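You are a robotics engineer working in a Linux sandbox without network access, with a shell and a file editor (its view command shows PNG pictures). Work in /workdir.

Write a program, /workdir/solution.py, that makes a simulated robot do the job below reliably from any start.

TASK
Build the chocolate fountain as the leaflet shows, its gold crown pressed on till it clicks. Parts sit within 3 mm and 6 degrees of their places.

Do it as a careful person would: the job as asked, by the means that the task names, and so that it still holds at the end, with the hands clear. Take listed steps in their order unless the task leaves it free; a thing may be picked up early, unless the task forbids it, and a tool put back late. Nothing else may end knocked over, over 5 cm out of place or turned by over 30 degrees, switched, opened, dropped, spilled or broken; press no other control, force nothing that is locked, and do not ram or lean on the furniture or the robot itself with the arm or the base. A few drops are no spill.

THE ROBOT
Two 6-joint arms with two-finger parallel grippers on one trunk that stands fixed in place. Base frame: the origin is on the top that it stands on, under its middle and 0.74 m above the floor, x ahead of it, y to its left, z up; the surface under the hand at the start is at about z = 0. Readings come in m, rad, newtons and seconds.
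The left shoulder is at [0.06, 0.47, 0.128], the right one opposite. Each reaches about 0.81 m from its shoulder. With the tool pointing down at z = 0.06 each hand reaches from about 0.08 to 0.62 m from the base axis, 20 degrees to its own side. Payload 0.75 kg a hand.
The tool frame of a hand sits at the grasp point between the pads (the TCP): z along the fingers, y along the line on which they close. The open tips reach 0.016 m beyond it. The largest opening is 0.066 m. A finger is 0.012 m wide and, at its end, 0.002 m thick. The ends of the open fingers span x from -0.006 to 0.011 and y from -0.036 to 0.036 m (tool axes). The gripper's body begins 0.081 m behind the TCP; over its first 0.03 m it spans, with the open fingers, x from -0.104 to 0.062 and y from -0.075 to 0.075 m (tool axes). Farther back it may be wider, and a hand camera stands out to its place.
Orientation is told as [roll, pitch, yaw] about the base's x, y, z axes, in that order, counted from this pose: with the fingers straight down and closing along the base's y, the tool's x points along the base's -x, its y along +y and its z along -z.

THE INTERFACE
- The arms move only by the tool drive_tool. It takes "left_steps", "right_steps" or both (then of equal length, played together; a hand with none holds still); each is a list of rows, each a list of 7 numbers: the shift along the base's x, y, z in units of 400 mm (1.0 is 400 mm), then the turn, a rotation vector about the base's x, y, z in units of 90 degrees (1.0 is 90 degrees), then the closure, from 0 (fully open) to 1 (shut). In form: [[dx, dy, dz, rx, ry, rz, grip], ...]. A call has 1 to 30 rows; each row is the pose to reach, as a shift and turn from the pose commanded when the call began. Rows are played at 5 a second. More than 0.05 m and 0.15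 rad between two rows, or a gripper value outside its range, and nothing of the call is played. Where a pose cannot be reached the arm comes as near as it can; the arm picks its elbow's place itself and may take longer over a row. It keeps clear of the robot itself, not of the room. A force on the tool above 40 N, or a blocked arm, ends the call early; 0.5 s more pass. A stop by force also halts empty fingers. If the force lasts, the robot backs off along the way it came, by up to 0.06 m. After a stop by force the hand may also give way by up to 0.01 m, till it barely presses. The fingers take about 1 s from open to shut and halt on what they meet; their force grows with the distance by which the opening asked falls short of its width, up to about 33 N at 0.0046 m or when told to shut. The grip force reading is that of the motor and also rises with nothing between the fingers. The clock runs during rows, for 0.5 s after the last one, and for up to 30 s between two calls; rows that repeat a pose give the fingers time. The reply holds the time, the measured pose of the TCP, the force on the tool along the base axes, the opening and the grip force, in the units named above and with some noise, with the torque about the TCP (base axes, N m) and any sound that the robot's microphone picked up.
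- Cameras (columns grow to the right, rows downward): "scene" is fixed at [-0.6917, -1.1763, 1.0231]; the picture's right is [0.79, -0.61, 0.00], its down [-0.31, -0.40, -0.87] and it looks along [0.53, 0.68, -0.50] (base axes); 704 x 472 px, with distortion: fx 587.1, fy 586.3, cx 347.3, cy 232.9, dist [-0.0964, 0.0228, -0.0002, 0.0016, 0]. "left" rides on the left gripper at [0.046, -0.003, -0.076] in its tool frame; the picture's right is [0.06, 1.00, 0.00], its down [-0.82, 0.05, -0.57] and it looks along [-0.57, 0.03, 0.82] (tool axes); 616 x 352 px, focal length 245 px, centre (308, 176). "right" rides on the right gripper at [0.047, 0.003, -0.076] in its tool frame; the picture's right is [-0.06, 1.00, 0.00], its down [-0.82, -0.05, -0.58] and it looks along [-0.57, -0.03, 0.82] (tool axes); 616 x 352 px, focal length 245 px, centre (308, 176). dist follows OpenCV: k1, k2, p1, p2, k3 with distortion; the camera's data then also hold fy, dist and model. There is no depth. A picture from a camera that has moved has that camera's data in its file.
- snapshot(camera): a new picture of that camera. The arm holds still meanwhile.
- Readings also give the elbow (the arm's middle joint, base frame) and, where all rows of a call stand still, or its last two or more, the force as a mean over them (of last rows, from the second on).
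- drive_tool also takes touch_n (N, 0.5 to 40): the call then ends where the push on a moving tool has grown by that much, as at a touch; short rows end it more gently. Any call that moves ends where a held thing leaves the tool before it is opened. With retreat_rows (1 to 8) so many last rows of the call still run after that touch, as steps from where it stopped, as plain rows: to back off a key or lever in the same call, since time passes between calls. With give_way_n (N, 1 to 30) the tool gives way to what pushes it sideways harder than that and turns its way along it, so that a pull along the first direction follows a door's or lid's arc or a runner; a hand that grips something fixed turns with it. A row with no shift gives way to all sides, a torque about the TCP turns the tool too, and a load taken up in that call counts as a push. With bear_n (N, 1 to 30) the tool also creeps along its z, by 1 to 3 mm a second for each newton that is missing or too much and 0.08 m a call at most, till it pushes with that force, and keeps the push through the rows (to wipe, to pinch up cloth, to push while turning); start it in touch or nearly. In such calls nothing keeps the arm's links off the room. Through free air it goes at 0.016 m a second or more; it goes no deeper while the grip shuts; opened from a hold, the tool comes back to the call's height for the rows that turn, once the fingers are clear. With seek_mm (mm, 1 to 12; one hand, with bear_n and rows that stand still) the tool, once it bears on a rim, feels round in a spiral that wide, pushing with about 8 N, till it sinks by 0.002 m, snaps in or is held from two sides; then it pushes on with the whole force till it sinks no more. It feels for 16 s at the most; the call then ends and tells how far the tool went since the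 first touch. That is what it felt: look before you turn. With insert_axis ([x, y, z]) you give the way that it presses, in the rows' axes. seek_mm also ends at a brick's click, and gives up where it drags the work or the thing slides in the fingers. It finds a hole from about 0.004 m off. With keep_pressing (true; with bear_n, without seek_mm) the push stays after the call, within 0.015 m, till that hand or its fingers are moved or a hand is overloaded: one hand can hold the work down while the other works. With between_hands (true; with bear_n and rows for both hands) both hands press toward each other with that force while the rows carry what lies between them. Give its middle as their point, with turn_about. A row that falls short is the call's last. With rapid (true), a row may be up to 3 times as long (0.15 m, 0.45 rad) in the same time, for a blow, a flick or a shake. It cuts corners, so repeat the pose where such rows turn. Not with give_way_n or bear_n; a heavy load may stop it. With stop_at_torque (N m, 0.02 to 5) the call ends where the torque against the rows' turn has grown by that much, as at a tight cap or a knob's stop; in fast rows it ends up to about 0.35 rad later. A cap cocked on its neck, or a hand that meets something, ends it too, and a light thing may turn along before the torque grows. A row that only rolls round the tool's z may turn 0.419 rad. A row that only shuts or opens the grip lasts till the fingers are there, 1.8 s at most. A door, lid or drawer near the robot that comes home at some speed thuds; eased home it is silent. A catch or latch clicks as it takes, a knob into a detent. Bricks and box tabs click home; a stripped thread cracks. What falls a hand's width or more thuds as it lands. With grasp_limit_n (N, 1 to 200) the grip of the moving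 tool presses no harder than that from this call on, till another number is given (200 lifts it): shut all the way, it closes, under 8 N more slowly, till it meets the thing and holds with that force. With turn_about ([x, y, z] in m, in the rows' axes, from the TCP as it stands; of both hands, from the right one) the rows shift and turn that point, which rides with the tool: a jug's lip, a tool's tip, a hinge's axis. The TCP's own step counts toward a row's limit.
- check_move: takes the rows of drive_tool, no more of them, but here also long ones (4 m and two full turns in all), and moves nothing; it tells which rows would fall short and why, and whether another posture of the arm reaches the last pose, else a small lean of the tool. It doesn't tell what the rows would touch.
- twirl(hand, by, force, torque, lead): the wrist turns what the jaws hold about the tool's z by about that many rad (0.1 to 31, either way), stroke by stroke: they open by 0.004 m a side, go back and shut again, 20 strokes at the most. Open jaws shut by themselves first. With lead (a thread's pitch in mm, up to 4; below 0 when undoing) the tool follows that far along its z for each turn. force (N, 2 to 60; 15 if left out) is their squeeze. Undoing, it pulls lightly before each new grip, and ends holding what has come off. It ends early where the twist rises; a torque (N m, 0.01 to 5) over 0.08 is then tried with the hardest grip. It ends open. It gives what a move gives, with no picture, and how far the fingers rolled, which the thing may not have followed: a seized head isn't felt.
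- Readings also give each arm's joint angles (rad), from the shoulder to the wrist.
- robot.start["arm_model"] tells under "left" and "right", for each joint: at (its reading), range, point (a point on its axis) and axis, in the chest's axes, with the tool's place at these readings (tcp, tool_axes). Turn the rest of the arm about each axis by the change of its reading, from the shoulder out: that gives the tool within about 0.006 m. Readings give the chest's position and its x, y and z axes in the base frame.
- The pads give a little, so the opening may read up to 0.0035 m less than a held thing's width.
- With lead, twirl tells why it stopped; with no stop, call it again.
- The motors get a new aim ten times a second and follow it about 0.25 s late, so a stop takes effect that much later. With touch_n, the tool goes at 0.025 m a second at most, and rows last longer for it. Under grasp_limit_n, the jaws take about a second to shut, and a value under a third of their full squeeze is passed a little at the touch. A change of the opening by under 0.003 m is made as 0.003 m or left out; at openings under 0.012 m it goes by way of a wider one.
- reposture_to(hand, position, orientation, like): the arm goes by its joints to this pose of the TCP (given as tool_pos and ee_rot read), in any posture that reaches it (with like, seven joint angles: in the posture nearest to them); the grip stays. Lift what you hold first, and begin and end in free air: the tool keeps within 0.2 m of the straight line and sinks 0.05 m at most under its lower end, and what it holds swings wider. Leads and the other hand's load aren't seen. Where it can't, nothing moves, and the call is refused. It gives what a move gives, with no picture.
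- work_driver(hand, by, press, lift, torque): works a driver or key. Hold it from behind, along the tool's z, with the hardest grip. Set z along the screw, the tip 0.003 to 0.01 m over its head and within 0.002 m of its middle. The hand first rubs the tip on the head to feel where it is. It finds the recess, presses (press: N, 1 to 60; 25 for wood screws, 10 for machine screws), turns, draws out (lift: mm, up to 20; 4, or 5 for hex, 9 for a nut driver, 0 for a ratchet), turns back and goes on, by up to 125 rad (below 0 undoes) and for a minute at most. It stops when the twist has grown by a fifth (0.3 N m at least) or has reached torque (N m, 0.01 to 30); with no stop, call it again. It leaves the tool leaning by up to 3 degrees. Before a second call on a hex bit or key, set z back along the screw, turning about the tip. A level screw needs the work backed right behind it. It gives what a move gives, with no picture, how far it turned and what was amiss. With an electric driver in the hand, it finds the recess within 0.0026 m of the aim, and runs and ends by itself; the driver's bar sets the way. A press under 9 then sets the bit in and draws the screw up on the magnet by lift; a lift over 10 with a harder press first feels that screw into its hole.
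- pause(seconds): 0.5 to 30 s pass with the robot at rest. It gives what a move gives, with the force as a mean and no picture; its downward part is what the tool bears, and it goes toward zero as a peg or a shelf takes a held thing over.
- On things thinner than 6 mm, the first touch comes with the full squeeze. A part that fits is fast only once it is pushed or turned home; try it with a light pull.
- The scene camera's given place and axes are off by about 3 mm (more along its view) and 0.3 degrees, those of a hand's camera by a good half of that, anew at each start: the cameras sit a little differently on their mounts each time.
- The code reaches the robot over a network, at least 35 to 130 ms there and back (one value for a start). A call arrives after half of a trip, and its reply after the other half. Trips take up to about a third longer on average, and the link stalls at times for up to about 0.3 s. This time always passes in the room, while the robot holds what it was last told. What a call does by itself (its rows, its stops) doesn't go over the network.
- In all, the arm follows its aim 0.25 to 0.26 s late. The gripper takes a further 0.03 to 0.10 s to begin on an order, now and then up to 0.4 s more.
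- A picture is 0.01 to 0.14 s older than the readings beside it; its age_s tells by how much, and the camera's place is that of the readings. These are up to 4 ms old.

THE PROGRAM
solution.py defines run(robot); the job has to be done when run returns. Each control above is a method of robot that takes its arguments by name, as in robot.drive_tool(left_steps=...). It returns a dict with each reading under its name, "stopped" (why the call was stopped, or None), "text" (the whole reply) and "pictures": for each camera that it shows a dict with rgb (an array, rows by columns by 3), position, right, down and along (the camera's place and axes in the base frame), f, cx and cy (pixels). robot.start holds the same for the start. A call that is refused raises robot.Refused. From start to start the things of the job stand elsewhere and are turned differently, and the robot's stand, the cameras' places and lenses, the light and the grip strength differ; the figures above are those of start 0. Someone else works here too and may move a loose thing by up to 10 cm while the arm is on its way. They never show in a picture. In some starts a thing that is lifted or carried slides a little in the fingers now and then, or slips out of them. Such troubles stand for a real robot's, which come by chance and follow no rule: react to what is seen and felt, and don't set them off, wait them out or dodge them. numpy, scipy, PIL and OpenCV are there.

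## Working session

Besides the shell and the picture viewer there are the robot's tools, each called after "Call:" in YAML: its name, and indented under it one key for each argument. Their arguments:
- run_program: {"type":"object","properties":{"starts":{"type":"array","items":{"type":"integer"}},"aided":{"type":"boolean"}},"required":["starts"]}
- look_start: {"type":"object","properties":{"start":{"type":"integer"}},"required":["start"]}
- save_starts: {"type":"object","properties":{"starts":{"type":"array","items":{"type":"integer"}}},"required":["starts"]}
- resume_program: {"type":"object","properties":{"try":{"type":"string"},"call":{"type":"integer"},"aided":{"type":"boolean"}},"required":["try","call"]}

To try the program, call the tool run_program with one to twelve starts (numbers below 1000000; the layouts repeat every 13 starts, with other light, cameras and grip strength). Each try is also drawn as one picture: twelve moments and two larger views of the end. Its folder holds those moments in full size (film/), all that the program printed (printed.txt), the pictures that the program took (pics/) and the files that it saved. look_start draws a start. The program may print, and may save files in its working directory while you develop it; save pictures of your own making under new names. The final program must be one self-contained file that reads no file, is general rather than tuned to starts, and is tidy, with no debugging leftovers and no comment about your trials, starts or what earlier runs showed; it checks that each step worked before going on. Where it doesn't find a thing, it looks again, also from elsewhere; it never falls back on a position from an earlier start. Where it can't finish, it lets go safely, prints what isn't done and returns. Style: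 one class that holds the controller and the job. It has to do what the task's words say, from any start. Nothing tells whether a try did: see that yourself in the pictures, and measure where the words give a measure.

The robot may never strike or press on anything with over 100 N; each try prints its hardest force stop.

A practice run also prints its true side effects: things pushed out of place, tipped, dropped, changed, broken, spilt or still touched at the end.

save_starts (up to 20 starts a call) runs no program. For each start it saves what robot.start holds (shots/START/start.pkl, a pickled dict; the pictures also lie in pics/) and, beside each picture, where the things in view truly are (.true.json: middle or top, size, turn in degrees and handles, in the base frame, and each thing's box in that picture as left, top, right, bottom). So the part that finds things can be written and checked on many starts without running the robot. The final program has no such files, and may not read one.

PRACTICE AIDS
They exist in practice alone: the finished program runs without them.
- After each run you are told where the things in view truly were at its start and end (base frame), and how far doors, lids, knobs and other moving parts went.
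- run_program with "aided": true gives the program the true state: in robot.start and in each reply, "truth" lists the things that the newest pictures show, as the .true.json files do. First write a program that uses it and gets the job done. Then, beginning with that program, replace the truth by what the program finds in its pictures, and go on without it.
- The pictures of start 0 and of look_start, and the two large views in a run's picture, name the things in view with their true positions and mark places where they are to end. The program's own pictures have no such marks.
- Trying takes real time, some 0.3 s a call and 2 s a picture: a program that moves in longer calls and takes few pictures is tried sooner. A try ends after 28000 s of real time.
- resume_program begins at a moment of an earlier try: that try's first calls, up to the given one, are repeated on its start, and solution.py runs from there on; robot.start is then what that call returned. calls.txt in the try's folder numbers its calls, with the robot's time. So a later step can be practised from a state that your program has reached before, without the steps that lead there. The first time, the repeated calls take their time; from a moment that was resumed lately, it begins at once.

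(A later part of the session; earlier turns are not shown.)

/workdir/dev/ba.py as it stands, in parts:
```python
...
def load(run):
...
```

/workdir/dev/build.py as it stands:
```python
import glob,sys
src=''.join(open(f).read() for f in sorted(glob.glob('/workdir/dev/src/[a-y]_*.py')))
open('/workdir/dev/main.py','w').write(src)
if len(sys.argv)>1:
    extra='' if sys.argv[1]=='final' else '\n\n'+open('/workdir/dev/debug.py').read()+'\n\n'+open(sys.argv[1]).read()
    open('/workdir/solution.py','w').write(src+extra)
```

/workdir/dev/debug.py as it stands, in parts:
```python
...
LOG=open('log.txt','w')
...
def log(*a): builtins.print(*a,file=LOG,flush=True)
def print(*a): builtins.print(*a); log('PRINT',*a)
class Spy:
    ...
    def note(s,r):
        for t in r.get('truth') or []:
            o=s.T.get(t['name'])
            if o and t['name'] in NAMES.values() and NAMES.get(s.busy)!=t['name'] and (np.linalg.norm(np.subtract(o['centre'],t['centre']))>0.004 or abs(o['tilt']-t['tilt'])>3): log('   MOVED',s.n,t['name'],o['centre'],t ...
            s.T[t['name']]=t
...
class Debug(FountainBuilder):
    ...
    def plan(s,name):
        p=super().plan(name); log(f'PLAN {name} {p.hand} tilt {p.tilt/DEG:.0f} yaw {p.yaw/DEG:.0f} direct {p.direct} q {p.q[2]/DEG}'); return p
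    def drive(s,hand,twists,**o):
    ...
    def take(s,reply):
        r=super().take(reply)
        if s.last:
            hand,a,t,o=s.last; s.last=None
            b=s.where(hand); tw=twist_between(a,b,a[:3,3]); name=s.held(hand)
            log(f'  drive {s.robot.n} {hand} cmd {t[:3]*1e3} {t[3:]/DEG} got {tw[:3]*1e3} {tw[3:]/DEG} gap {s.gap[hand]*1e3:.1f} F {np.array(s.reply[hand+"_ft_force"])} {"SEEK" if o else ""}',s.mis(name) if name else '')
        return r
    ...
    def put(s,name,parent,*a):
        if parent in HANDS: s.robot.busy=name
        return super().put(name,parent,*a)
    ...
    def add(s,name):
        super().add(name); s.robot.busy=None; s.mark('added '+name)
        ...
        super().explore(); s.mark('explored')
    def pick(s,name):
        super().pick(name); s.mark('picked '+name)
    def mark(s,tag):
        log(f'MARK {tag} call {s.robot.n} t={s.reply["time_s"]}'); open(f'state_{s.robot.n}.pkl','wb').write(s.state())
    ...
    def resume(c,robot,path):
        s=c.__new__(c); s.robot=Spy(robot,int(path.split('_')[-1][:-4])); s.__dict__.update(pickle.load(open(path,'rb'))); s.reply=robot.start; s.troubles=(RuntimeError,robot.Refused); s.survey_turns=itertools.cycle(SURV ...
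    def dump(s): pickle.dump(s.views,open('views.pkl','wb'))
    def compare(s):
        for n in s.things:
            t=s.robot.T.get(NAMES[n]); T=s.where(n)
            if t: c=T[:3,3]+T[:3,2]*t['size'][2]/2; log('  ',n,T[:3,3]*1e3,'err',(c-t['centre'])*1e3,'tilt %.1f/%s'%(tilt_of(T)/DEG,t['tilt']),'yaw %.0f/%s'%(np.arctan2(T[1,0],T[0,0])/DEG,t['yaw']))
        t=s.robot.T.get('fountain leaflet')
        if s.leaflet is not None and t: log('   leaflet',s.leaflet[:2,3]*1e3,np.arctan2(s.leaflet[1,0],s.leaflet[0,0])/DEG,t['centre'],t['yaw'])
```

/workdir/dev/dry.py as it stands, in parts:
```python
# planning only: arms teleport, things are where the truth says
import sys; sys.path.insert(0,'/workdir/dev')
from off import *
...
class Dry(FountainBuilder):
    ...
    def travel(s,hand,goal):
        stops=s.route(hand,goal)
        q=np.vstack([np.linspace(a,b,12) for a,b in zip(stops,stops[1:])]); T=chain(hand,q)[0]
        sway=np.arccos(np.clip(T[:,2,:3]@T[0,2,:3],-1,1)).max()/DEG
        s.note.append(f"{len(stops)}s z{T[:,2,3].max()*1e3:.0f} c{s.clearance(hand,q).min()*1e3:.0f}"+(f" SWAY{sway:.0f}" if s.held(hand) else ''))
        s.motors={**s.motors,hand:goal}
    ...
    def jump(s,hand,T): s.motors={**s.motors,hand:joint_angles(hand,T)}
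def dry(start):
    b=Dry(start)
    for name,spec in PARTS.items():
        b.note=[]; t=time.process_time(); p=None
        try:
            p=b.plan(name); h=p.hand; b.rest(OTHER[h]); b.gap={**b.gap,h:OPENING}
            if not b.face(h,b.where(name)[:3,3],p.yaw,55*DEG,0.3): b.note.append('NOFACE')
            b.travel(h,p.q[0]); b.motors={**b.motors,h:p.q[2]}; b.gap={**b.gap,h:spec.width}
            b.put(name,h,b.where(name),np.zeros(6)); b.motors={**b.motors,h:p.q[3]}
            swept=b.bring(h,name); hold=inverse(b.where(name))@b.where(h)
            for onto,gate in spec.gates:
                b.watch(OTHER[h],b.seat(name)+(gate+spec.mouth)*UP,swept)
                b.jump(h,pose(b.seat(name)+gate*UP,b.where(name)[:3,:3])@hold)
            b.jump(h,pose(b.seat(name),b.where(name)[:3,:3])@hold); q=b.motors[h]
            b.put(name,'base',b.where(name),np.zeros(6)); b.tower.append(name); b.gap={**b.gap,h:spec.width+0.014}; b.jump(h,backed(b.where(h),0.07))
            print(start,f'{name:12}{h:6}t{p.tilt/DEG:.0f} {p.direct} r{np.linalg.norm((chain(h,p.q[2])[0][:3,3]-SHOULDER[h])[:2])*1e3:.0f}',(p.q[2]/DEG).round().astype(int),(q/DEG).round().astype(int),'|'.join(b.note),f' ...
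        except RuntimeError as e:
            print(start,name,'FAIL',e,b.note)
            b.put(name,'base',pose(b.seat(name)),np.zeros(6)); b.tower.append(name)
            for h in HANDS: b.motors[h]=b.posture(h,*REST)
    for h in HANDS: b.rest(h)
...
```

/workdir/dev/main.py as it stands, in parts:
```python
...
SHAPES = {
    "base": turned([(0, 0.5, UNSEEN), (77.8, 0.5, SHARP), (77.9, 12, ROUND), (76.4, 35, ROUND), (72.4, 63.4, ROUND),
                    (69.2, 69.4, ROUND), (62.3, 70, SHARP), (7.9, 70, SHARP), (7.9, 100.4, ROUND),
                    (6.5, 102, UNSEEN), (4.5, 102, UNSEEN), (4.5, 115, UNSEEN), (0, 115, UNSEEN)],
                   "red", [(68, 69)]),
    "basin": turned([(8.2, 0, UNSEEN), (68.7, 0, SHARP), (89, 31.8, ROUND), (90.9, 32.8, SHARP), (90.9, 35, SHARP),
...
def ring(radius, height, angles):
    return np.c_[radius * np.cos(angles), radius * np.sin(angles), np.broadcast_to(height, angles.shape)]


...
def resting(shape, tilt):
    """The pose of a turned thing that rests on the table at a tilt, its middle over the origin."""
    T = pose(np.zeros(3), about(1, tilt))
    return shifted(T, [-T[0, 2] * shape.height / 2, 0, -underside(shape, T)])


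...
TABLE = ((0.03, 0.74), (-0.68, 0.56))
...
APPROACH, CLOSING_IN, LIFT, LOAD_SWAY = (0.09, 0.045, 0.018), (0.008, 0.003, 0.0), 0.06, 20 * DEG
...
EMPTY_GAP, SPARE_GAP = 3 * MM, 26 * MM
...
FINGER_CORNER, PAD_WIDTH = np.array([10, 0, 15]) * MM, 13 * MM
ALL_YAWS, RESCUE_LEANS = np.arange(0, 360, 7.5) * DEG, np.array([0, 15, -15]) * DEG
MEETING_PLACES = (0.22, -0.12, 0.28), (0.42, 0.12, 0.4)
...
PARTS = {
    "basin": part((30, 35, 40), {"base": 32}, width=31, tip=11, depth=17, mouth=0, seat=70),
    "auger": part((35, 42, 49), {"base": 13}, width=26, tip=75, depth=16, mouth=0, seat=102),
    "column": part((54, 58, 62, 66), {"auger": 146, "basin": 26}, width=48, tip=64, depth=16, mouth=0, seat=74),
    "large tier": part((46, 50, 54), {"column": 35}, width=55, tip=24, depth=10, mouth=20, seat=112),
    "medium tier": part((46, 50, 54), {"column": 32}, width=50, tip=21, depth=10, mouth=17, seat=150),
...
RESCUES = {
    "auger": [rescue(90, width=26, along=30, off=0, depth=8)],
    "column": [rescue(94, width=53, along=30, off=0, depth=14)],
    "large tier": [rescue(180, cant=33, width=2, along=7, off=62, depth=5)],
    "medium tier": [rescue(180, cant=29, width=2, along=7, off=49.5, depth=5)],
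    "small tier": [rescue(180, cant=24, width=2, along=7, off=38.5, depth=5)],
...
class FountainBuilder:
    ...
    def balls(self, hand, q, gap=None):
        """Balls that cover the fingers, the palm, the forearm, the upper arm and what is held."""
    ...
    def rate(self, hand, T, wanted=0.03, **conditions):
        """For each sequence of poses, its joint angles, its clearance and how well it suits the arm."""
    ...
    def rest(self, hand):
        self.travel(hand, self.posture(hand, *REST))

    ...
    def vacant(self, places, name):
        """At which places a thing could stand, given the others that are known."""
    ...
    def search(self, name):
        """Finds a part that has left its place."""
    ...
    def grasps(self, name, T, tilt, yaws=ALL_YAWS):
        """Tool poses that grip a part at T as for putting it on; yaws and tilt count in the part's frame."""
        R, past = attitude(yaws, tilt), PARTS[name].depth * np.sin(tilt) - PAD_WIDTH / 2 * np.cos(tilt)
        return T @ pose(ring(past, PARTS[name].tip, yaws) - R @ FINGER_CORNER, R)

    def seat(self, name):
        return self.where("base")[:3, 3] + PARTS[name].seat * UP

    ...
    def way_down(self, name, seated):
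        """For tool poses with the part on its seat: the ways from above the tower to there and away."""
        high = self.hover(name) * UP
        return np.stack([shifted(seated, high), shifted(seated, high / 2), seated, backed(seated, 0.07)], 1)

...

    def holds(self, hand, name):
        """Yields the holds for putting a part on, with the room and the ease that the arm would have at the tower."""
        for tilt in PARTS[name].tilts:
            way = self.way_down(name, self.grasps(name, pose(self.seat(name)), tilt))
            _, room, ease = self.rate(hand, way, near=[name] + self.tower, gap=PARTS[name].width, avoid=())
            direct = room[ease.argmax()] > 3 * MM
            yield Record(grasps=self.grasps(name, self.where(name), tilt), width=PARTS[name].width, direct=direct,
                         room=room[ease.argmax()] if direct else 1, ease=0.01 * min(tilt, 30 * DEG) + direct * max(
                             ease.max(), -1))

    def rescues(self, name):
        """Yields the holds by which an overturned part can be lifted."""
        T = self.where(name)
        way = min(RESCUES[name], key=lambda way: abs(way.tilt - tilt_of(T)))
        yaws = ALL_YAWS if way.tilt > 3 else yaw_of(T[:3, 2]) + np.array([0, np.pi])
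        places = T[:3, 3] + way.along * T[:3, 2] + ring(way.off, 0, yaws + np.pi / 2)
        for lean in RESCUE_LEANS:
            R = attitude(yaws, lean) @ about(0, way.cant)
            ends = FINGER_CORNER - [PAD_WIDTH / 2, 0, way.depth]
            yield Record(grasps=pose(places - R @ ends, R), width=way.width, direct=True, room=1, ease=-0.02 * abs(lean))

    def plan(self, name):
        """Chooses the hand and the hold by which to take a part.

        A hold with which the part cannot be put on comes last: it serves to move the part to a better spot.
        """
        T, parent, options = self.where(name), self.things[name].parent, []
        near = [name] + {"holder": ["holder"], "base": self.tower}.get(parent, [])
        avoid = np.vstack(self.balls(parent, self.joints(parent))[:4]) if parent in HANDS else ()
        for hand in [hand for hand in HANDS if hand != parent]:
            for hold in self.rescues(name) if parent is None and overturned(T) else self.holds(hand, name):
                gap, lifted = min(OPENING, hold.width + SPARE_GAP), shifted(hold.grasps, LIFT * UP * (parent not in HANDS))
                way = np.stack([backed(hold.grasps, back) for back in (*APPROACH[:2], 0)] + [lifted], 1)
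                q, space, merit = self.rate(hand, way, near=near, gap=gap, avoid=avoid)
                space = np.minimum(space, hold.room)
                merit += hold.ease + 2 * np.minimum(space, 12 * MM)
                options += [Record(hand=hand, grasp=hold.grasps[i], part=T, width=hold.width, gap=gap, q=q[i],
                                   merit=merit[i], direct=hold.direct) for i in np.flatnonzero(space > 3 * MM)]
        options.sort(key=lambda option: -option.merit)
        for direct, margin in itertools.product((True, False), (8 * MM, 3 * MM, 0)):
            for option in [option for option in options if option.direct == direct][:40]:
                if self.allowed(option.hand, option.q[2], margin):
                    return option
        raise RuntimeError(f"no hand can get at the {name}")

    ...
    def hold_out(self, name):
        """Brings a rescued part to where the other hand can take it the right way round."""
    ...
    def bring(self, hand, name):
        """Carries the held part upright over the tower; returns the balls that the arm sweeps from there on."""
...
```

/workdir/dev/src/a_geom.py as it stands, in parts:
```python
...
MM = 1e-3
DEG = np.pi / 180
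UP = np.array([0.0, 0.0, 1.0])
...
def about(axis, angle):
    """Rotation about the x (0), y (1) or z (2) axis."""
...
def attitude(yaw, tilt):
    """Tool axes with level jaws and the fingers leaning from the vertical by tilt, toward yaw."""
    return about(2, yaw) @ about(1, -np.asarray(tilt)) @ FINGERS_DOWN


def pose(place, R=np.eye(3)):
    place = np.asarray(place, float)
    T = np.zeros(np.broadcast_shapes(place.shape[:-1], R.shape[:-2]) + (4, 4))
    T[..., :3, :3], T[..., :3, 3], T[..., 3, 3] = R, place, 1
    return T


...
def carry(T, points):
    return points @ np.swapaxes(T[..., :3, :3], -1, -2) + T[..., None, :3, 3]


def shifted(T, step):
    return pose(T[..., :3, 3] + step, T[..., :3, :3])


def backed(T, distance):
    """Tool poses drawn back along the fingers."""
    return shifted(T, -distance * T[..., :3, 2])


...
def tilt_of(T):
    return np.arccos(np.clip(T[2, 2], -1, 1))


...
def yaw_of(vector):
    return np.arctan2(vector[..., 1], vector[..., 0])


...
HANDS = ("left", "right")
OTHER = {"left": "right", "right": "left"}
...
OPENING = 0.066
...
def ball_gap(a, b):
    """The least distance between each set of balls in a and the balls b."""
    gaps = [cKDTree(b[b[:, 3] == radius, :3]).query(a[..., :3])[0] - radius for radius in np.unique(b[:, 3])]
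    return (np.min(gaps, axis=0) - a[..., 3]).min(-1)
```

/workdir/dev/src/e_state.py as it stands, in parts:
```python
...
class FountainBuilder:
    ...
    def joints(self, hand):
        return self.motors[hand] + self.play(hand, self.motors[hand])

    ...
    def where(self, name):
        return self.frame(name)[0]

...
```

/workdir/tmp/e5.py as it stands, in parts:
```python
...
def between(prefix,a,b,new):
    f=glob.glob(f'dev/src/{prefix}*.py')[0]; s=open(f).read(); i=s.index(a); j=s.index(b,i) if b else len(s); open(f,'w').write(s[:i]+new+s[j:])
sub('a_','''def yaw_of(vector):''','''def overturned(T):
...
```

```bash
cd /workdir && cat > tmp/dr.py <<'EOF'
import sys; sys.path.insert(0,'/workdir/dev')
from dry import *
def case(start,name,way,rng):
    b=Dry(start); order=list(PARTS)
    for n in order[:order.index(name)]: b.put(n,'base',pose(b.seat(n)),np.zeros(6)); b.tower.append(n)
    p0=b.where(name)[:3,3]*[1,1,0]
    for _ in range(100):
        p=p0+np.r_[rng.normal(0,0.06,2),0]; T=pose(p,about(2,rng.uniform(0,7)))@resting(SHAPES[name],way.tilt)
        if b.vacant(carry(T,np.outer(np.linspace(0,SHAPES[name].height,5),UP))*[1,1,0],name).all() and TABLE[1][0]+.05<p[1]<TABLE[1][1]-.05 and p[0]>.08: break
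    b.put(name,None,T,np.zeros(6)); t=time.process_time(); out=f'{start} {name:12}{way.tilt/DEG:.0f} at {(p[:2]*1e3).round()} '; b.note=[]
    try:
        p=b.plan(name); h=p.hand; b.rest(OTHER[h]); b.gap={**b.gap,h:p.gap}; b.travel(h,p.q[0]); b.motors={**b.motors,h:p.q[2]}; b.gap={**b.gap,h:p.width}
        b.put(name,h,b.where(name),np.zeros(6)); b.motors={**b.motors,h:p.q[3]}; out+=f'{h} '
        b.hold_out(name); out+=f'offer {(b.motors[h]/DEG).round()} '
        p=b.plan(name); g,h=h,p.hand; b.gap={**b.gap,h:p.gap}; b.travel(h,p.q[0]); b.motors={**b.motors,h:p.q[2]}; b.gap={**b.gap,h:p.width}
        out+=f'take {(p.q[2]/DEG).round()} {p.direct} gap {ball_gap(np.vstack(b.balls(h,p.q[2],p.gap))[None],np.vstack(b.balls(g,b.motors[g])[:4]))[0]*1e3:.0f} '
        b.put(name,h,b.where(name),np.zeros(6)); b.gap={**b.gap,g:b.gap[g]+.015}; b.jump(g,backed(b.where(g),0.07)); b.rest(g)
        b.bring(h,name); print(out,'|'.join(b.note[2:]),f'{time.process_time()-t:.0f}s',flush=True)
    except RuntimeError as e: print(out,'FAIL',e,flush=True)
rng=np.random.default_rng(int(sys.argv[2]) if len(sys.argv)>2 else 0)
for s in eval(sys.argv[1]):
    for name,ways in RESCUES.items():
        for way in ways: case(s,name,way,rng)
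EOF
sed -i 's/b.face(h,b.where(name)\[:3,3\],p.yaw,/b.face(h,b.where(name)[:3,3],yaw_of(-p.grasp[:3,0]),/; s/t{p.tilt\/DEG:.0f}/t{np.arccos(-p.grasp[2,2])\/DEG:.0f}/' dev/dry.py
sed -i "s/tilt {p.tilt\/DEG:.0f} yaw {p.yaw\/DEG:.0f}/tilt {np.arccos(-p.grasp[2,2])\/DEG:.0f} yaw {yaw_of(-p.grasp[:3,0])\/DEG:.0f} w {p.width*1e3:.0f}/; s/tries_left=3,origin=None).items()\]; return s/tries_left=3,width=0.05).items()]; s.origin=s.origin if np.shape(getattr(s,'origin',0))==(4,4) else np.eye(4); return s/" dev/debug.py
timeout 560 python3 tmp/dr.py "[0,1]"
```

```text
0 auger       90 at [271. 362.] left offer [ 48.  -3.  88.  44.  55. -57.] take [62. -1. 81. 11. 36.  4.] True gap 29  2s z330 c77|2s z351 c59 SWAY58|2s z437 c44|2s z388 c52|2s z399 c34 SWAY32 2s
0 column      94 at [186. 214.] left offer [ 32.  -2. 102.  70.  44. -37.] take [ 74.  29.  75. -96.  41. -48.] True gap 26  2s z330 c77|2s z302 c52 SWAY69|3s z345 c30|2s z330 c39|4s z422 c36 SWAY133 2s
0 large tier  180 at [ 224. -202.] right offer [ 45.   7.  97. 112.  54.  20.] take [ 61. -14.  99.  -4.  34.  76.] True gap 35  2s z330 c77|4s z438 c39 SWAY121|2s z411 c66|2s z368 c54|2s z369 c50 SWAY59 2s
0 medium tier 180 at [ 210. -347.] right offer [ 44.  14.  90. 109.  47.  46.] take [ 42. -10. 107.  68.  32.  14.] True gap 33  2s z330 c77|3s z345 c35 SWAY103|2s z368 c68|2s z350 c55|5s z342 c37 SWAY77 3s
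0 small tier  180 at [ 517. -157.] right offer [ 53.  -2.  85. -10.  30.  21.] take [46. 18. 69. 59. 29. 67.] True gap 30  2s z330 c77|2s z393 c58 SWAY74|2s z386 c70|2s z420 c56|5s z367 c35 SWAY106 3s
0 crown       77 at [161.   8.] right offer [ 48.  13.  77.  75.  75. -70.]  FAIL no hand can get at the crown
0 crown       180 at [290. -60.]  FAIL no hand can get at the crown
0 guide       59 at [ 564. -237.] right offer [47.  5. 75. 21. 40. 65.]  FAIL no hand can get at the guide
0 guide       110 at [ 464. -197.] right offer [44. 12. 82. 59. 66. 20.] take [ 77.   8.  84. -40.  53. -80.] True gap 17  2s z330 c77|6s z284 c30 SWAY60|2s z337 c19|2s z330 c50|6s z340 c34 SWAY91 3s
0 guide       180 at [ 591. -205.] right offer [ 53.  -2.  85. -10.  30.  21.] take [ 46.  18.  87. 134.  44.  -8.] True gap 23  2s z330 c77|2s z393 c59 SWAY53|2s z372 c64|2s z420 c54|3s z379 c28 SWAY127 4s
1 auger       90 at [261. 318.] left offer [ 48.  -3.  88.  44.  55. -57.] take [62. -1. 81. 11. 36.  4.] True gap 29  2s z330 c77|2s z351 c59 SWAY58|2s z437 c44|2s z388 c52|2s z399 c34 SWAY32 2s
1 column      94 at [383. 379.] left offer [ 74. -13. 111. -34.  33.  66.] take [61. 12. 73. 26. 47. 21.] True gap 26  2s z330 c77|2s z282 c59 SWAY56|2s z368 c47|5s z330 c38|3s z374 c33 SWAY45 2s
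1 large tier  180 at [ 204. -188.] right offer [ 45.   7.  97. 112.  54.  20.] take [ 61. -15. 100.  -3.  33.  75.] True gap 35  2s z330 c77|3s z508 c41 SWAY121|2s z410 c66|2s z368 c55|2s z369 c51 SWAY59 3s
1 medium tier 180 at [ 407. -340.] right offer [  77.   -2.  114. -109.   47.  -17.] take [ 37.  28.  76. 102.  87.   4.] True gap 30  2s z330 c77|3s z310 c44 SWAY68|2s z330 c53|2s z330 c56|6s z381 c39 SWAY112 3s
1 small tier  180 at [ 319. -153.] right offer [ 53.  -2.  85. -10.  30.  21.] take [46. 18. 69. 59. 29. 67.] True gap 30  2s z330 c77|5s z430 c29 SWAY74|2s z386 c70|2s z420 c57|5s z367 c36 SWAY106 8s
1 crown       77 at [ 545. -344.] right offer [ 52.  16.  89. 111.  34.  -5.]  FAIL no hand can get at the crown
1 crown       180 at [ 519. -198.] right offer [ 53.  -2.  85. -10.  30.  21.] take [ 45.  18.  84. 123.  43.   6.] True gap 29  2s z330 c77|2s z393 c54 SWAY53|2s z370 c62|2s z420 c57|3s z373 c37 SWAY127 3s
1 guide       59 at [ 434. -429.] right offer [ 57. -13.  95.  24.  55. -39.]  FAIL no hand can get at the guide
1 guide       110 at [ 594. -474.] right offer [ 50.  14.  75.  40.  37. -25.] take [44.  1. 88. 31. 39. 44.] True gap 20  2s z330 c77|3s z381 c53 SWAY50|2s z374 c73|2s z352 c52|2s z327 c32 SWAY64 3s
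1 guide       180 at [ 451. -550.] right offer [ 53.  -2.  85. -10.  30.  21.] take [ 43.  18.  81. 111.  42.   2.] True gap 23  2s z330 c77|2s z393 c59 SWAY68|2s z373 c73|2s z420 c55|3s z379 c34 SWAY112 4s
```

```bash
cd /workdir && cat > tmp/e6.py <<'EOF'
import sys,re; sys.path.insert(0,'dev'); from ed import sub
import glob
def between(prefix,a,b,new):
    f=glob.glob(f'dev/src/{prefix}*.py')[0]; s=open(f).read(); i=s.index(a); j=s.index(b,i) if b else len(s); open(f,'w').write(s[:i]+new+s[j:])
sub('d_','np.array([0, 15, -15]) * DEG','np.arange(-45, 46, 15) * DEG')
between('h_','    def holds(','    def plan(','''    def holds(self, hand, name):
        """Yields the holds for putting a part on, with the room and the ease that the arm would have at the tower."""
        for tilt in PARTS[name].tilts:
            way = self.way_down(name, self.grasps(name, pose(self.seat(name)), tilt))
            _, room, ease = self.rate(hand, way, near=[name] + self.tower, gap=PARTS[name].width, avoid=())
            direct = room[ease.argmax()] > 3 * MM
            room, ease = (room[ease.argmax()], ease.max()) if direct else (np.inf, 0)
            yield Record(grasps=self.grasps(name, self.where(name), tilt), width=PARTS[name].width, direct=direct,
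                         room=room, ease=ease + 0.01 * min(tilt, 30 * DEG))

    def rescues(self, name):
        """Yields the holds for lifting an overturned part; the best leave its top free for the other hand."""
        T = self.where(name)
        way = min(RESCUES[name], key=lambda way: abs(way.tilt - tilt_of(T)))
        yaws = ALL_YAWS if way.tilt > 3 else yaw_of(T[:3, 2]) + np.array([0, np.pi])
        places = T[:3, 3] + way.along * T[:3, 2] + ring(way.off, 0, yaws + np.pi / 2)
        for lean in RESCUE_LEANS:
            R = attitude(yaws, lean) @ about(0, way.cant)
            yield Record(grasps=pose(places - R @ (FINGER_CORNER - [PAD_WIDTH / 2, 0, way.depth]), R), width=way.width,
                         direct=True, room=np.inf, ease=0.04 * R[..., 2] @ T[:3, 2])

''')
sub('h_','''                gap, lifted = min(OPENING, hold.width + SPARE_GAP), shifted(hold.grasps, LIFT * UP * (parent not in HANDS))
''','''                gap, lifted = min(OPENING, hold.width + SPARE_GAP), shifted(hold.grasps, lift * UP)
''')
sub('h_','''        avoid = np.vstack(self.balls(parent, self.joints(parent))[:4]) if parent in HANDS else ()
''','''        lift, avoid = (0, np.vstack(self.balls(parent, self.joints(parent))[:4])) if parent in HANDS else (LIFT, ())
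''')
EOF
python3 tmp/e6.py && python3 dev/build.py && python3 dev/lint.py; sed -i 's/out+=f.{h} .$/out+=f"{h} lean {np.arccos(-p.grasp[2,2])\/DEG:.0f} "/; s/print(out,.|..join(b.note\[2:\]),/print(out,/' tmp/dr.py; timeout 570 python3 tmp/dr.py "range(13)" > tmp/dr.txt; grep -c . tmp/dr.txt; grep -E "FAIL|False" tmp/dr.txt | cut -c1-150; awk '{for(i=1;i<=NF;i++){if($i=="lean")l=$(i+1); if($i=="gap") a[$2 $3]=a[$2 $3]" "l"/"$(i+1)}} END{for(k in a)print k,a[k]}' tmp/dr.txt | sort
```

```text
undefined set()
unused top {'run'}
unknown attr set() unused {'__init__', 'build'}
long [] lines 1747
130
0 crown       77 at [161.   8.] right lean 0 offer [ 48.  13.  77.  75.  75. -70.]  FAIL no hand can get at the crown
0 guide       59 at [ 564. -237.] right lean 15 offer [47.  5. 75. 21. 40. 65.]  FAIL no hand can get at the guide
1 crown       77 at [ 545. -344.] right lean 0 offer [ 52.  16.  89. 111.  34.  -5.]  FAIL no hand can get at the crown
2 guide       59 at [ 579. -119.] right lean 45 offer [  79.    9.   79.  -60.   55. -149.]  FAIL no hand can get at the guide
4 guide       59 at [ 246. -598.] right lean 30 offer [ 79.  10.  83. -36.  40.  20.]  FAIL no hand can get at the guide
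5 guide       59 at [534. -84.]  FAIL no hand can get at the guide
5 guide       110 at [655. -65.]  FAIL no hand can get at the guide
6 auger       90 at [117. 366.]  FAIL no hand can get at the auger
6 guide       59 at [ 186. -191.] right lean 15 offer [ 48.  13.  77.  75.  75. -70.]  FAIL no hand can get at the guide
7 guide       59 at [ 534. -318.] right lean 0 offer [47.  5. 75. 21. 40. 65.]  FAIL no hand can get at the guide
8 auger       90 at [359. 414.]  FAIL no hand can get at the auger
11 crown       77 at [473.  12.]  FAIL no hand can get at the crown
12 guide       110 at [ 174. -423.]  FAIL no hand can get at the guide
12 guide       180 at [ 168. -428.]  FAIL no hand can get at the guide
auger90  30/40 45/43 15/38 15/37 30/41 15/38 15/38 45/42 0/29 0/35 45/43
column94  15/32 45/39 15/33 45/37 30/35 15/17 45/39 0/26 15/32 45/38 45/39 45/39 45/38
crown180  45/27 15/29 15/30 0/30 30/29 30/30 15/30 0/30 0/30 45/27 15/30 30/30 0/31
crown77  45/20 45/20 15/10 30/15 45/20 30/15 15/10 45/20 45/20 30/16
guide110  0/17 45/23 45/23 30/23 45/24 30/22 30/20 15/12 15/21 0/16 30/20
guide180  30/24 0/23 30/23 0/22 0/23 15/23 0/22 0/23 0/23 0/22 0/22 0/23
guide59  45/13 45/13 45/13 45/13 45/13 30/11 30/11
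largetier  33/35 33/35 33/28 33/30 36/40 33/34 33/28 33/35 33/29 36/34 33/32 33/35 33/36
mediumtier  29/33 29/30 29/31 29/34 29/35 29/40 29/30 29/34 29/36 29/35 29/31 29/38 29/38
smalltier  24/30 24/30 24/34 24/30 28/32 24/30 28/33 24/30 24/33 28/36 24/32 24/32 24/32
```

```bash
cd /workdir && python3 - <<'EOF'
import pickle
V=pickle.load(open('runs/037_start143/views.pkl','rb'))
v=[v for v in V if v['n']==336][0]; open('tmp/state_336.pkl','wb').write(v['state'])
EOF
cat > tmp/rr.py <<'EOF'
def run(robot):
    b=Debug.resume(robot,'/workdir/tmp/state_336.pkl'); b.take(robot.pause(seconds=0.5)); t=time.process_time()
    try:
        b.search('large tier'); b.mark('found'); b.compare()
        b.add('large tier')
    except Exception: traceback.print_exc(); log(traceback.format_exc())
    sys.stdout=LOG; b.compare(); print('cpu',time.process_time()-t); b.dump()
EOF
python3 - <<'EOF'
import sys; sys.path.insert(0,'/workdir/dev'); from ed import sub
sub('/workdir/dev/debug.py',"    def pick(s,name):\n","    def hold_out(s,name):\n        super().hold_out(name); s.mark('held out '+name)\n    def pick(s,name):\n")
EOF
sed -i 's/b.take(robot.pause(seconds=0.5))/b.take(b.robot.pause(seconds=0.5))/' tmp/rr.py; python3 dev/build.py tmp/rr.py
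```

```text
(no output)
```

Call:
resume_program:
  try: "037_start143"
  call: 336
  aided: true

```text
start 143: the program ran to its end; ended at 532 s after 172 calls; force stops 0; side effects: none; picture: runs/038_start143/film.png
truly, at the start (base frame, m): fountain basin middle [0.345, 0.249, 0.018], turned -85.0 degrees; auger middle [0.189, 0.402, 0.093], turned -88.0 degrees; fountain column middle [0.132, 0.208, 0.078], turned 180.0 degrees; large fountain tier middle [0.279, -0.175, 0.017], turned -81.0 degrees; medium fountain tier middle [0.271, -0.334, 0.016], turned 89.0 degrees; small fountain tier middle [0.485, -0.171, 0.014], turned -71.0 degrees; auger guide middle [0.483, -0.285, 0.017], turned -136.0 degrees; fountain crown middle [0.2, 0.016, 0.013], turned 160.0 degrees; fountain base middle [0.375, 0.0, 0.058], turned -90.0 degrees; fountain leaflet middle [0.561, 0.327, 0.133], turned -91.0 degrees; auger holder middle [0.189, 0.402, 0.017], turned -88.0 degrees
truly, at the end (base frame, m): fountain basin middle [0.375, 0.0, 0.088], turned -138.0 degrees; auger middle [0.375, 0.0, 0.175], turned 149.0 degrees; fountain column middle [0.375, 0.0, 0.152], turned 149.0 degrees; large fountain tier middle [0.375, 0.0, 0.129], turned 168.0 degrees; medium fountain tier middle [0.271, -0.334, 0.016], turned 89.0 degrees; small fountain tier middle [0.485, -0.171, 0.014], turned -71.0 degrees; auger guide middle [0.483, -0.285, 0.017], turned -136.0 degrees; fountain crown middle [0.2, 0.016, 0.013], turned 160.0 degrees; fountain base middle [0.375, 0.0, 0.058], turned -90.0 degrees; fountain leaflet middle [0.561, 0.327, 0.133], turned -91.0 degrees; auger holder middle [0.189, 0.404, 0.017], turned -88.0 degrees
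Trouble with the large tier: it found no way there; nothing moved
```

```bash
cd /workdir && grep -vE "^    fit .* (base|column)|every row" runs/038_start143/log.txt | cut -c1-190 | awk '/MARK found/{f=1} f' | head -120
```

```text
MARK found call 399 t=415.1
   base [375.2  -2.6   0. ] err [ 0.2 -2.6 -0.5] tilt 0.0/0 yaw 178/-90.0
   basin [374.3  -2.3  70.1] err [ 0.3 -2.3 -0.4] tilt 0.1/0 yaw -54/-138.0
   large tier [ 378.3 -245.8   34. ] err [-0.7 -2.8 -0. ] tilt 180.0/180 yaw -180/128.0
   medium tier [ 269.8 -336.4    0. ] err [-1.2 -2.4 -0.5] tilt 0.0/0 yaw -0/89.0
   small tier [ 484.4 -173.6    0. ] err [-0.6 -2.6  0. ] tilt 0.0/0 yaw 0/-71.0
   holder [188.9 399.7  -0. ] err [-0.1 -4.3 -0.5] tilt 0.0/0 yaw -0/-88.0
   crown [199.4  14.    0. ] err [-0.6 -2.   0. ] tilt 0.0/0 yaw -0/160.0
   column [375.   -1.5  74. ] err [ 0.1 -1.5 -0.5] tilt 0.0/0 yaw -38/149.0
   guide [ 482.2 -287.8    0. ] err [-0.8 -2.8  0. ] tilt 0.0/0 yaw -0/-136.0
   auger [374.8  -2.9 101.7] err [ 0.  -2.5 -0.8] tilt 0.4/0 yaw 140/149.0
   leaflet [565. 325.] 0.0 [0.561, 0.327, 0.133] -91.0
PLAN large tier right tilt 33 yaw 90 w 2 direct True q [ 58.3   2.1 136.2 -53.2  35.1  11.3]
  drive 401 right cmd [0. 0. 0.] [0. 0. 0.] got [-0.6  0.4  0.5] [-0.1  0.1  0.1] gap 28.1 F [-10.7 -10.5 -12.2]  
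    fit 405 right large tier+0 n0 sc 0.90 sur 0.7 [-0.2  0.6 -1.2] [ 0.2 -0.1 -0.1]
    fit 405 right large tier+0 n0 sc 0.90 sur 0.7 [-0.2  0.6 -1.2] [ 0.2 -0.1 -0.1]
    fit 408 right large tier+0 n0 sc 0.81 sur 1.3 [-0.1  0.2 -0.2] [ 0.1 -0.3 -0.3]
    fit 408 right large tier+0 n0 sc 0.80 sur 1.3 [-0.1  0.2 -0.1] [ 0.1 -0.3 -0.3]
  drive 409 right cmd [-0.4  1.5  3.6] [ 0. -0.  0.] got [-1.1 -0.2  0.4] [-0.2 -0.1  0.2] gap 28.1 F [ 3.6  2.1 -6.5]  
    fit 410 right large tier+0 n0 sc 0.84 sur 1.5 [ 0.  -0.1 -0. ] [ 0.2 -0.2 -0.3]
    fit 410 right large tier+0 n0 sc 0.84 sur 1.4 [ 0.  -0.1 -0. ] [ 0.2 -0.2 -0.3]
  drive 411 right cmd [ 25.2   1.6 -34.7] [ 0. -0.  0.] got [ 24.4   4.3 -24.6] [ 1.6 -0.8  0.2] gap 28.1 F [-2.   0.7  5.6]  
    fit 412 right large tier+0 n0 sc 0.79 sur 2.3 [ 0.3 -0.2 -0.1] [-0.2 -0.4 -0.1]
    fit 412 right large tier+0 n0 sc 0.79 sur 1.6 [ 0.3 -0.2 -0.1] [-0.2 -0.4 -0.1]
  drive 413 right cmd [ 15.4  -2.8 -33. ] [-0. -0. -0.] got [ 16.2  -3.8 -31.6] [ 0.  -0.3 -0. ] gap 28.1 F [-0.7  2.1  5.7]  
    fit 414 right large tier+0 n0 sc 0.78 sur 1.9 [ 0.1  0.1 -0.7] [-0.  -0.3 -0.1]
    fit 414 right large tier+0 n0 sc 0.78 sur 1.4 [ 0.1  0.1 -0.7] [-0.  -0.2 -0.1]
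  drive 415 right cmd [ 4.5  0.8 -9.7] [-0.  0. -0.] got [  4.3   0.4 -10.2] [-0.   0.1 -0.1] gap 28.1 F [-1.3  0.4  5.6]  
  drive 416 right cmd [ 3.   0.4 -3.7] [-0.  0.  0.] got [ 2.  -0.3 -4.3] [-0.2  0.  -0. ] gap 28.1 F [-2.1 -0.6  3.9]  
  drive 417 right cmd [ 2.6  0.7 -1.9] [-0. -0.  0.] got [ 2.2 -1.2 -3.8] [-0.3  0.2 -0. ] gap 28.1 F [-4.6 -6.7  3.4]  
  drive 418 right cmd [0.4 1.9 1.9] [ 0. -0.  0.] got [0.5 1.8 1.4] [ 0.3 -0.1 -0.1] gap 28.1 F [-4.  -7.3  0.7]  
  drive 419 right cmd [0. 0. 0.] [0. 0. 0.] got [2.2 0.9 1.2] [ 0.4 -0.6 -0.2] gap 4.2 F [-2.1 -4.8  5.3]  
    fit 420 right large tier+0 n0 sc 0.71 sur 1.6 [ 1.   5.  -3.1] [ 1.4  1.3 -0.7]
    fit 420 right large tier+0 n0 sc 0.76 sur 1.4 [ 0.7  5.2 -2.8] [-0.5  3.  -2.6]
  drive 421 right cmd [-0.  -0.  56.9] [0. 0. 0.] got [-3.9 -1.9 43.9] [-1.7  1.7  0.4] gap 3.1 F [ 0.9  0.2 -9.7]  
  drive 422 right cmd [ 3.9  1.9 12.9] [ 1.7 -1.7 -0.4] got [ 4.1  2.8 12.1] [ 1.6 -1.6 -0.4] gap 3.1 F [ 1.4  2.4 -5.7]  
    fit 423 right large tier+0 n0 sc 0.80 sur 4.6 [ 7.7 -2.4  9.8] [-2.7  8.5  5.3]
    fit 423 right large tier+0 n0 sc 0.84 sur 4.1 [ 7.5 -2.4 10.3] [-3.4  8.2  5.4]
MARK picked large tier call 423 t=445.4
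    fit 428 right large tier+0 n0 sc 0.72 sur 2.3 [-0.4 -0.7  1. ] [0.3 0.3 0. ]
    fit 428 right large tier+0 n0 sc 0.73 sur 0.9 [-0.4 -0.7  1.1] [0.4 0.2 0. ]
MARK held out large tier call 428 t=452.6
PLAN large tier left tilt 40 yaw 63 w 55 direct True q [ 56.3  14.8  81.1  34.   60.1 110.7]
  drive 430 left cmd [0. 0. 0.] [0. 0. 0.] got [ 0.  -0.   0.1] [ 0. -0. -0.] gap 66.0 F [ 1.4 -0.7  1.2]  
    fit 433 left large tier+0 n0 sc 0.74 sur 3.4 [-2.  -0.2  1.1] [ 0.5 -0.2 -0. ]
    fit 433 left large tier+0 n0 sc 0.75 sur 1.1 [-2.  -0.2  1.1] [ 0.5 -0.1 -0. ]
  drive 434 left cmd [ 4.4 -5.5 -1.7] [0. 0. 0.] got [ 4.6 -6.7 -2. ] [-0.2  0.1  0.2] gap 66.0 F [-7.9  9.7 -6.7]  
    fit 435 left large tier+0 n0 sc 0.73 sur 1.8 [ 0.2 -0.6  0.2] [0.3 0.1 0. ]
    fit 435 left large tier+0 n0 sc 0.75 sur 0.6 [ 0.2 -0.6  0.2] [0.3 0.2 0. ]
  drive 436 left cmd [ -7.8 -26.8 -34.3] [0. 0. 0.] got [ -7.  -28.5 -29. ] [-0.6 -0.2  0.2] gap 66.0 F [1.2 0.2 4.9]  
    fit 437 left large tier+0 n0 sc 0.76 sur 1.0 [-0.1 -0.3  0. ] [ 0.3 -0.  -0.1]
    fit 437 left large tier+0 n0 sc 0.76 sur 0.8 [-0.1 -0.3  0. ] [ 0.3  0.2 -0.1]
  drive 438 left cmd [ -5.2 -14.7 -26. ] [ 0.  0. -0.] got [ -4.4 -13.3 -26.4] [ 0.  -0.1  0.1] gap 66.0 F [ 2.  -1.3  6. ]  
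    fit 439 left large tier+0 n0 sc 0.74 sur 2.2 [-0.1  0.5  0.1] [ 0.2  0.4 -0.2]
    fit 439 left large tier+0 n0 sc 0.74 sur 1.6 [-0.1  0.5  0.1] [ 0.2  0.4 -0.2]
  drive 440 left cmd [-2.4 -7.2 -7.4] [ 0.  0. -0.] got [-2.5 -7.2 -7.4] [ 0.1 -0.1 -0.1] gap 66.0 F [1.1 0.6 4.2]  
  drive 441 left cmd [-0.7 -3.1 -3.8] [ 0.  0. -0.] got [-1.1 -3.2 -4.2] [ 0.  0. -0.] gap 66.0 F [ 1.9 -0.7  4.8]  
  drive 442 left cmd [-0.1 -1.8 -1.9] [0. 0. 0.] got [-0.5 -1.4 -2.8] [ 0.1  0.  -0.1] gap 66.0 F [-0.8  2.5  2.7]  
  drive 443 left cmd [0. 0. 0.] [0. 0. 0.] got [ 0.1 -0.5 -0.6] [-0.   0.2 -0.1] gap 52.8 F [-3.8  6.8  0.9]  
    fit 444 left large tier+0 n0 sc 0.74 sur 0.0 [-0.  -0.4 -0.3] [ 0.   0.8 -0. ]
    fit 444 left large tier+0 n0 sc 0.73 sur 2.4 [ 0.6 -0.3 -0.4] [ 0.5 -7.6  0.1]
  drive 445 right cmd [0. 0. 0.] [0. 0. 0.] got [ 0.5 -0.   0.2] [ 0.  -0.2  0. ] gap 18.2 F [-1.2 -6.8 -2.9]  
  drive 446 right cmd [-30.  -39.3  49.5] [0. 0. 0.] got [-29.5 -32.6  37.7] [-1.6  0.4  0.2] gap 18.2 F [ 1.2  1.8 -8. ]  
  drive 447 right cmd [-0.5 -6.7 11.8] [ 1.6 -0.4 -0.2] got [-1.8 -6.6 14. ] [ 1.8 -0.3 -0.2] gap 18.2 F [ 0.9  4.2 -2.3]  
    fit 450 left large tier+0 n0 sc 0.75 sur 0.0 [ 0.1  0.1 -0.5] [0.2 0.  0. ]
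    fit 450 left large tier+0 n0 sc 0.75 sur 0.0 [ 0.2  0.1 -0.5] [ 0.3 -1.1  0. ]
MARK picked large tier call 450 t=476.8
   ! REFUSED reposture_to it found no way there; nothing moved {'hand': 'left', 'position': [0.3399638807919265, 0.06542706025946336, 0.4724924156013316], 'like': [1.1401903956844914, -0.063
PRINT Trouble with the large tier: it found no way there; nothing moved
RECOVER 451 large tier
  drive 453 right cmd [0. 0. 0.] [0. 0. 0.] got [ 0.  -0.1  0.1] [ 0. -0.  0.] gap 65.5 F [-1.6 -0.4 -2.5]  
    fit 454 left large tier+0 n0 sc 0.77 sur 0.1 [-0.   0.  -0.2] [ 0. -0. -0.]
    fit 454 left large tier+0 n0 sc 0.77 sur 0.0 [-0.1  0.  -0.2] [ 0.   0.2 -0. ]
    fit 460 left large tier+0 n0 sc 0.75 sur 0.7 [-0.  -0.1  0.4] [-0.1 -0.2  0.1]
    fit 460 left large tier+0 n0 sc 0.76 sur 0.0 [-0.1 -0.1  0.5] [-0.1  0.1  0.1]
    fit 463 left large tier+0 n0 sc 0.76 sur 0.1 [-0.  -0.   0.1] [ 0. -0.  0.]
    fit 463 left large tier+0 n0 sc 0.77 sur 0.0 [-0.  -0.   0.1] [ 0.  -0.1  0. ]
    fit 464 right large tier+0 n0 sc 0.84 sur 0.8 [0.  0.6 0.8] [ 0.1  0.  -0.1]
  OBS 464 | h 165.4 aside -0.83 -0.44 turn [-0.3 -0.5]
  drive 465 left cmd [ -0.7  -0.4 -25. ] [-0. -0.  0.] got [ -0.2  -1.1 -25.7] [ 0.1 -0.1  0. ] gap 52.8 F [  5.4 -10.9   4.2]  | h 139.8 aside -0.63 0.56 turn [-0.4 -0.4]
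  drive 466 left cmd [ -0.6   0.5 -25. ] [-0. -0.  0.] got [ -0.5   1.5 -26.3] [ 0.1 -0.   0.3] gap 52.8 F [  5.7 -11.4   3.1]  | h 113.4 aside -0.15 -0.95 turn [-0.6 -0.4]
    fit 467 left large tier+0 n0 sc 0.75 sur 0.0 [-0. -0. -0.] [0. 0. 0.]
    fit 467 left large tier+0 n0 sc 0.75 sur 0.0 [-0.  -0.   0.1] [-0.  0.  0.]
    fit 468 right large tier+0 n0 sc 0.80 sur 1.0 [ 0.3 -0.2  0.1] [-0.3  0.1 -0. ]
  OBS 468 | h 113.2 aside -0.03 -1.15 turn [-0.7 -0.4]
  drive 469 left cmd [ -0.2  -0.8 -23.5] [-0.7 -0.4  0. ] got [ -0.9   0.5 -20.2] [-0.7 -0.4 -0.2] gap 52.8 F [  4.4 -10.2   2. ]  | h 93.0 aside 0.75 -1.40 turn [-0.  0.]
  drive 470 left cmd [  0.7  -1.3 -17.4] [-0.  0.  0.] got [ 1.   0.9 -9. ] [-1.  -0.6  0.4] gap 52.8 F [ 1.8 -5.2  4.1]  | h 84.0 aside -0.44 -1.96 turn [1.  0.7]
    fit 471 left large tier+0 n0 sc 0.71 sur 0.0 [-0.   0.  -0.1] [ 0.1  0.1 -0. ]
    fit 471 left large tier+0 n0 sc 0.74 sur 0.0 [-0.  -0.   0.2] [-0. -0. -0.]
    fit 472 right large tier+0 n0 sc 0.79 sur 1.2 [ 0.  -0.4  0.3] [-0.3  0.  -0.1]
  OBS 472 | h 83.8 aside -0.46 -2.06 turn [0.9 0.6]
  drive 473 left cmd [ -0.2  -2.2 -14.6] [ 0.9  0.6 -0. ] got [-0.8 -0.7 -9.5] [ 0.1  0.2 -0.2] gap 52.8 F [ 0.5 -1.4  4.9]  | h 74.2 aside 0.40 -1.38 turn [0.8 0.5]
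  drive 474 left cmd [  0.5  -1.5 -11.8] [ 0.8  0.5 -0. ] got [  0.8  -1.8 -12.5] [0.9 0.6 0.3] gap 52.8 F [ 1.  -0.1  3.4]  | h 61.7 aside -0.19 0.12 turn [-0.1 -0.2]
    fit 475 left large tier+0 n0 sc 0.64 sur 0.1 [-0.   0.  -0.1] [ 0.1 -0.2 -0.1]
    fit 475 left large tier+0 n0 sc 0.68 sur 0.0 [-0.  -0.   0.2] [-0.1  0.  -0.1]
    fit 476 right large tier+0 n0 sc 0.81 sur 0.5 [-0.2 -0.   0.2] [ 0.  -0.1 -0.3]
  OBS 476 | h 61.7 aside -0.31 0.13 turn [-0.  -0.2]
  drive 477 left cmd [-0.3  0.1 -8. ] [-0. -0.  0.] got [-0.6  0.2 -7.9] [ 0.1 -0.  -0.1] gap 52.8 F [-0.4 -2.8  4. ]  | h 53.8 aside 0.29 -0.05 turn [-0.1 -0.2]
  drive 478 left cmd [ 0.3 -0.  -5.6] [-0. -0.  0.] got [-0.2 -0.7 -5.2] [-0.   0.1 -0.2] gap 52.8 F [ 0.3 -1.8  3.4]  | h 48.6 aside 0.58 0.63 turn [-0.1 -0.3]
    fit 479 left large tier+0 n0 sc 0.67 sur 0.1 [-0.  -0.   0.1] [-0.  -0.1 -0. ]
    fit 479 left large tier+0 n0 sc 0.70 sur 0.0 [-0.  -0.   0.2] [-0.1  0.  -0.1]
    fit 480 right large tier+0 n0 sc 0.85 sur 0.5 [ 0.  -0.2  0.7] [-0.  -0.  -0.1]
  OBS 480 | h 48.5 aside 0.45 0.55 turn [-0.  -0.2]
  drive 481 left cmd [ 0.4  0.5 -4.1] [-0. -0.  0.] got [-0.2  0.6 -3.3] [-0.1 -0.1  0. ] gap 52.8 F [ 0.  -2.4  4.8]  | h 45.2 aside 0.65 -0.05 turn [ 0.  -0.1]
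  drive 482 left cmd [ 0.6 -0.  -3.1] [ 0. -0.  0.] got [ 0.3 -0.8 -3.5] [-0. -0.  0.] gap 52.8 F [-0.4 -1.9  3.6]  | h 41.7 aside 0.30 0.73 turn [ 0.  -0.1]
    fit 483 left large tier+0 n0 sc 0.68 sur 0.0 [0. 0. 0.] [-0.  -0.2 -0. ]
    fit 483 left large tier+0 n0 sc 0.70 sur 0.0 [-0.  -0.   0.2] [-0.1  0.1 -0. ]
    fit 484 right large tier+0 n0 sc 0.85 sur 0.4 [ 0.1 -0.1  0.6] [-0.  0.  0.]
  OBS 484 | h 41.7 aside 0.28 0.57 turn [ 0.  -0.1]
  drive 485 left cmd [ 0.2  0.3 -2. ] [ 0. -0.  0.] got [-0.2  0.7 -2.1] [ 0.1  0.1 -0.1] gap 52.8 F [-0.8  0.4  3.2]  | h 39.6 aside 0.50 -0.17 turn [-0.  -0.2]
  drive 486 left cmd [ 0.3 -0.1 -1.4] [-0. -0.  0.] got [ 0.5 -0.5 -1.6] [-0.1 -0.1 -0. ] gap 52.8 F [-0.1 -3.   5.2]  | h 38.1 aside -0.07 0.36 turn [ 0.1 -0.1]
    fit 487 left large tier+0 n0 sc 0.70 sur 0.0 [ 0.  -0.   0.1] [-0.  -0.1 -0. ]
    fit 487 left large tier+0 n0 sc 0.71 sur 0.0 [ 0.  -0.   0.1] [-0.1  0.  -0. ]
    fit 488 right large tier+0 n0 sc 0.87 sur 0.3 [ 0.1 -0.1  0.2] [-0.1  0.   0.1]
  OBS 488 | h 38.0 aside -0.05 0.31 turn [ 0.  -0.1]
  drive 489 left cmd [-0.   0.2 -1. ] [ 0. -0.  0.] got [-0.1  0.7 -1.6] [0.1 0.  0.1] gap 52.8 F [-0.3 -3.1  3.6]  | h 36.5 aside 0.05 -0.46 turn [-0.1 -0.1]
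  drive 490 left cmd [ 0.  -0.3 -1. ] [-0. -0.  0.] got [ 0.2 -0.2 -0.2] [-0.1 -0.1  0. ] gap 52.8 F [ 0.2 -2.4  4.4]  | h 36.3 aside -0.19 -0.21 turn [ 0.  -0.1]
  drive 491 left cmd [-0.1 -0.1 -6. ] [0. 0. 0.] got [-0.   0.  -5.6] [-0. -0.  0.] gap 52.8 F [-0.1 -2.1  4.6]  | h 30.6 aside -0.18 -0.25 turn [ 0. -0.]
    fit 492 left large tier+0 n0 sc 0.70 sur 0.0 [0.  0.  0.1] [ 0.  -0.1 -0. ]
    fit 492 left large tier+0 n0 sc 0.72 sur 0.0 [-0.  -0.   0.1] [-0.   0.1 -0. ]
```

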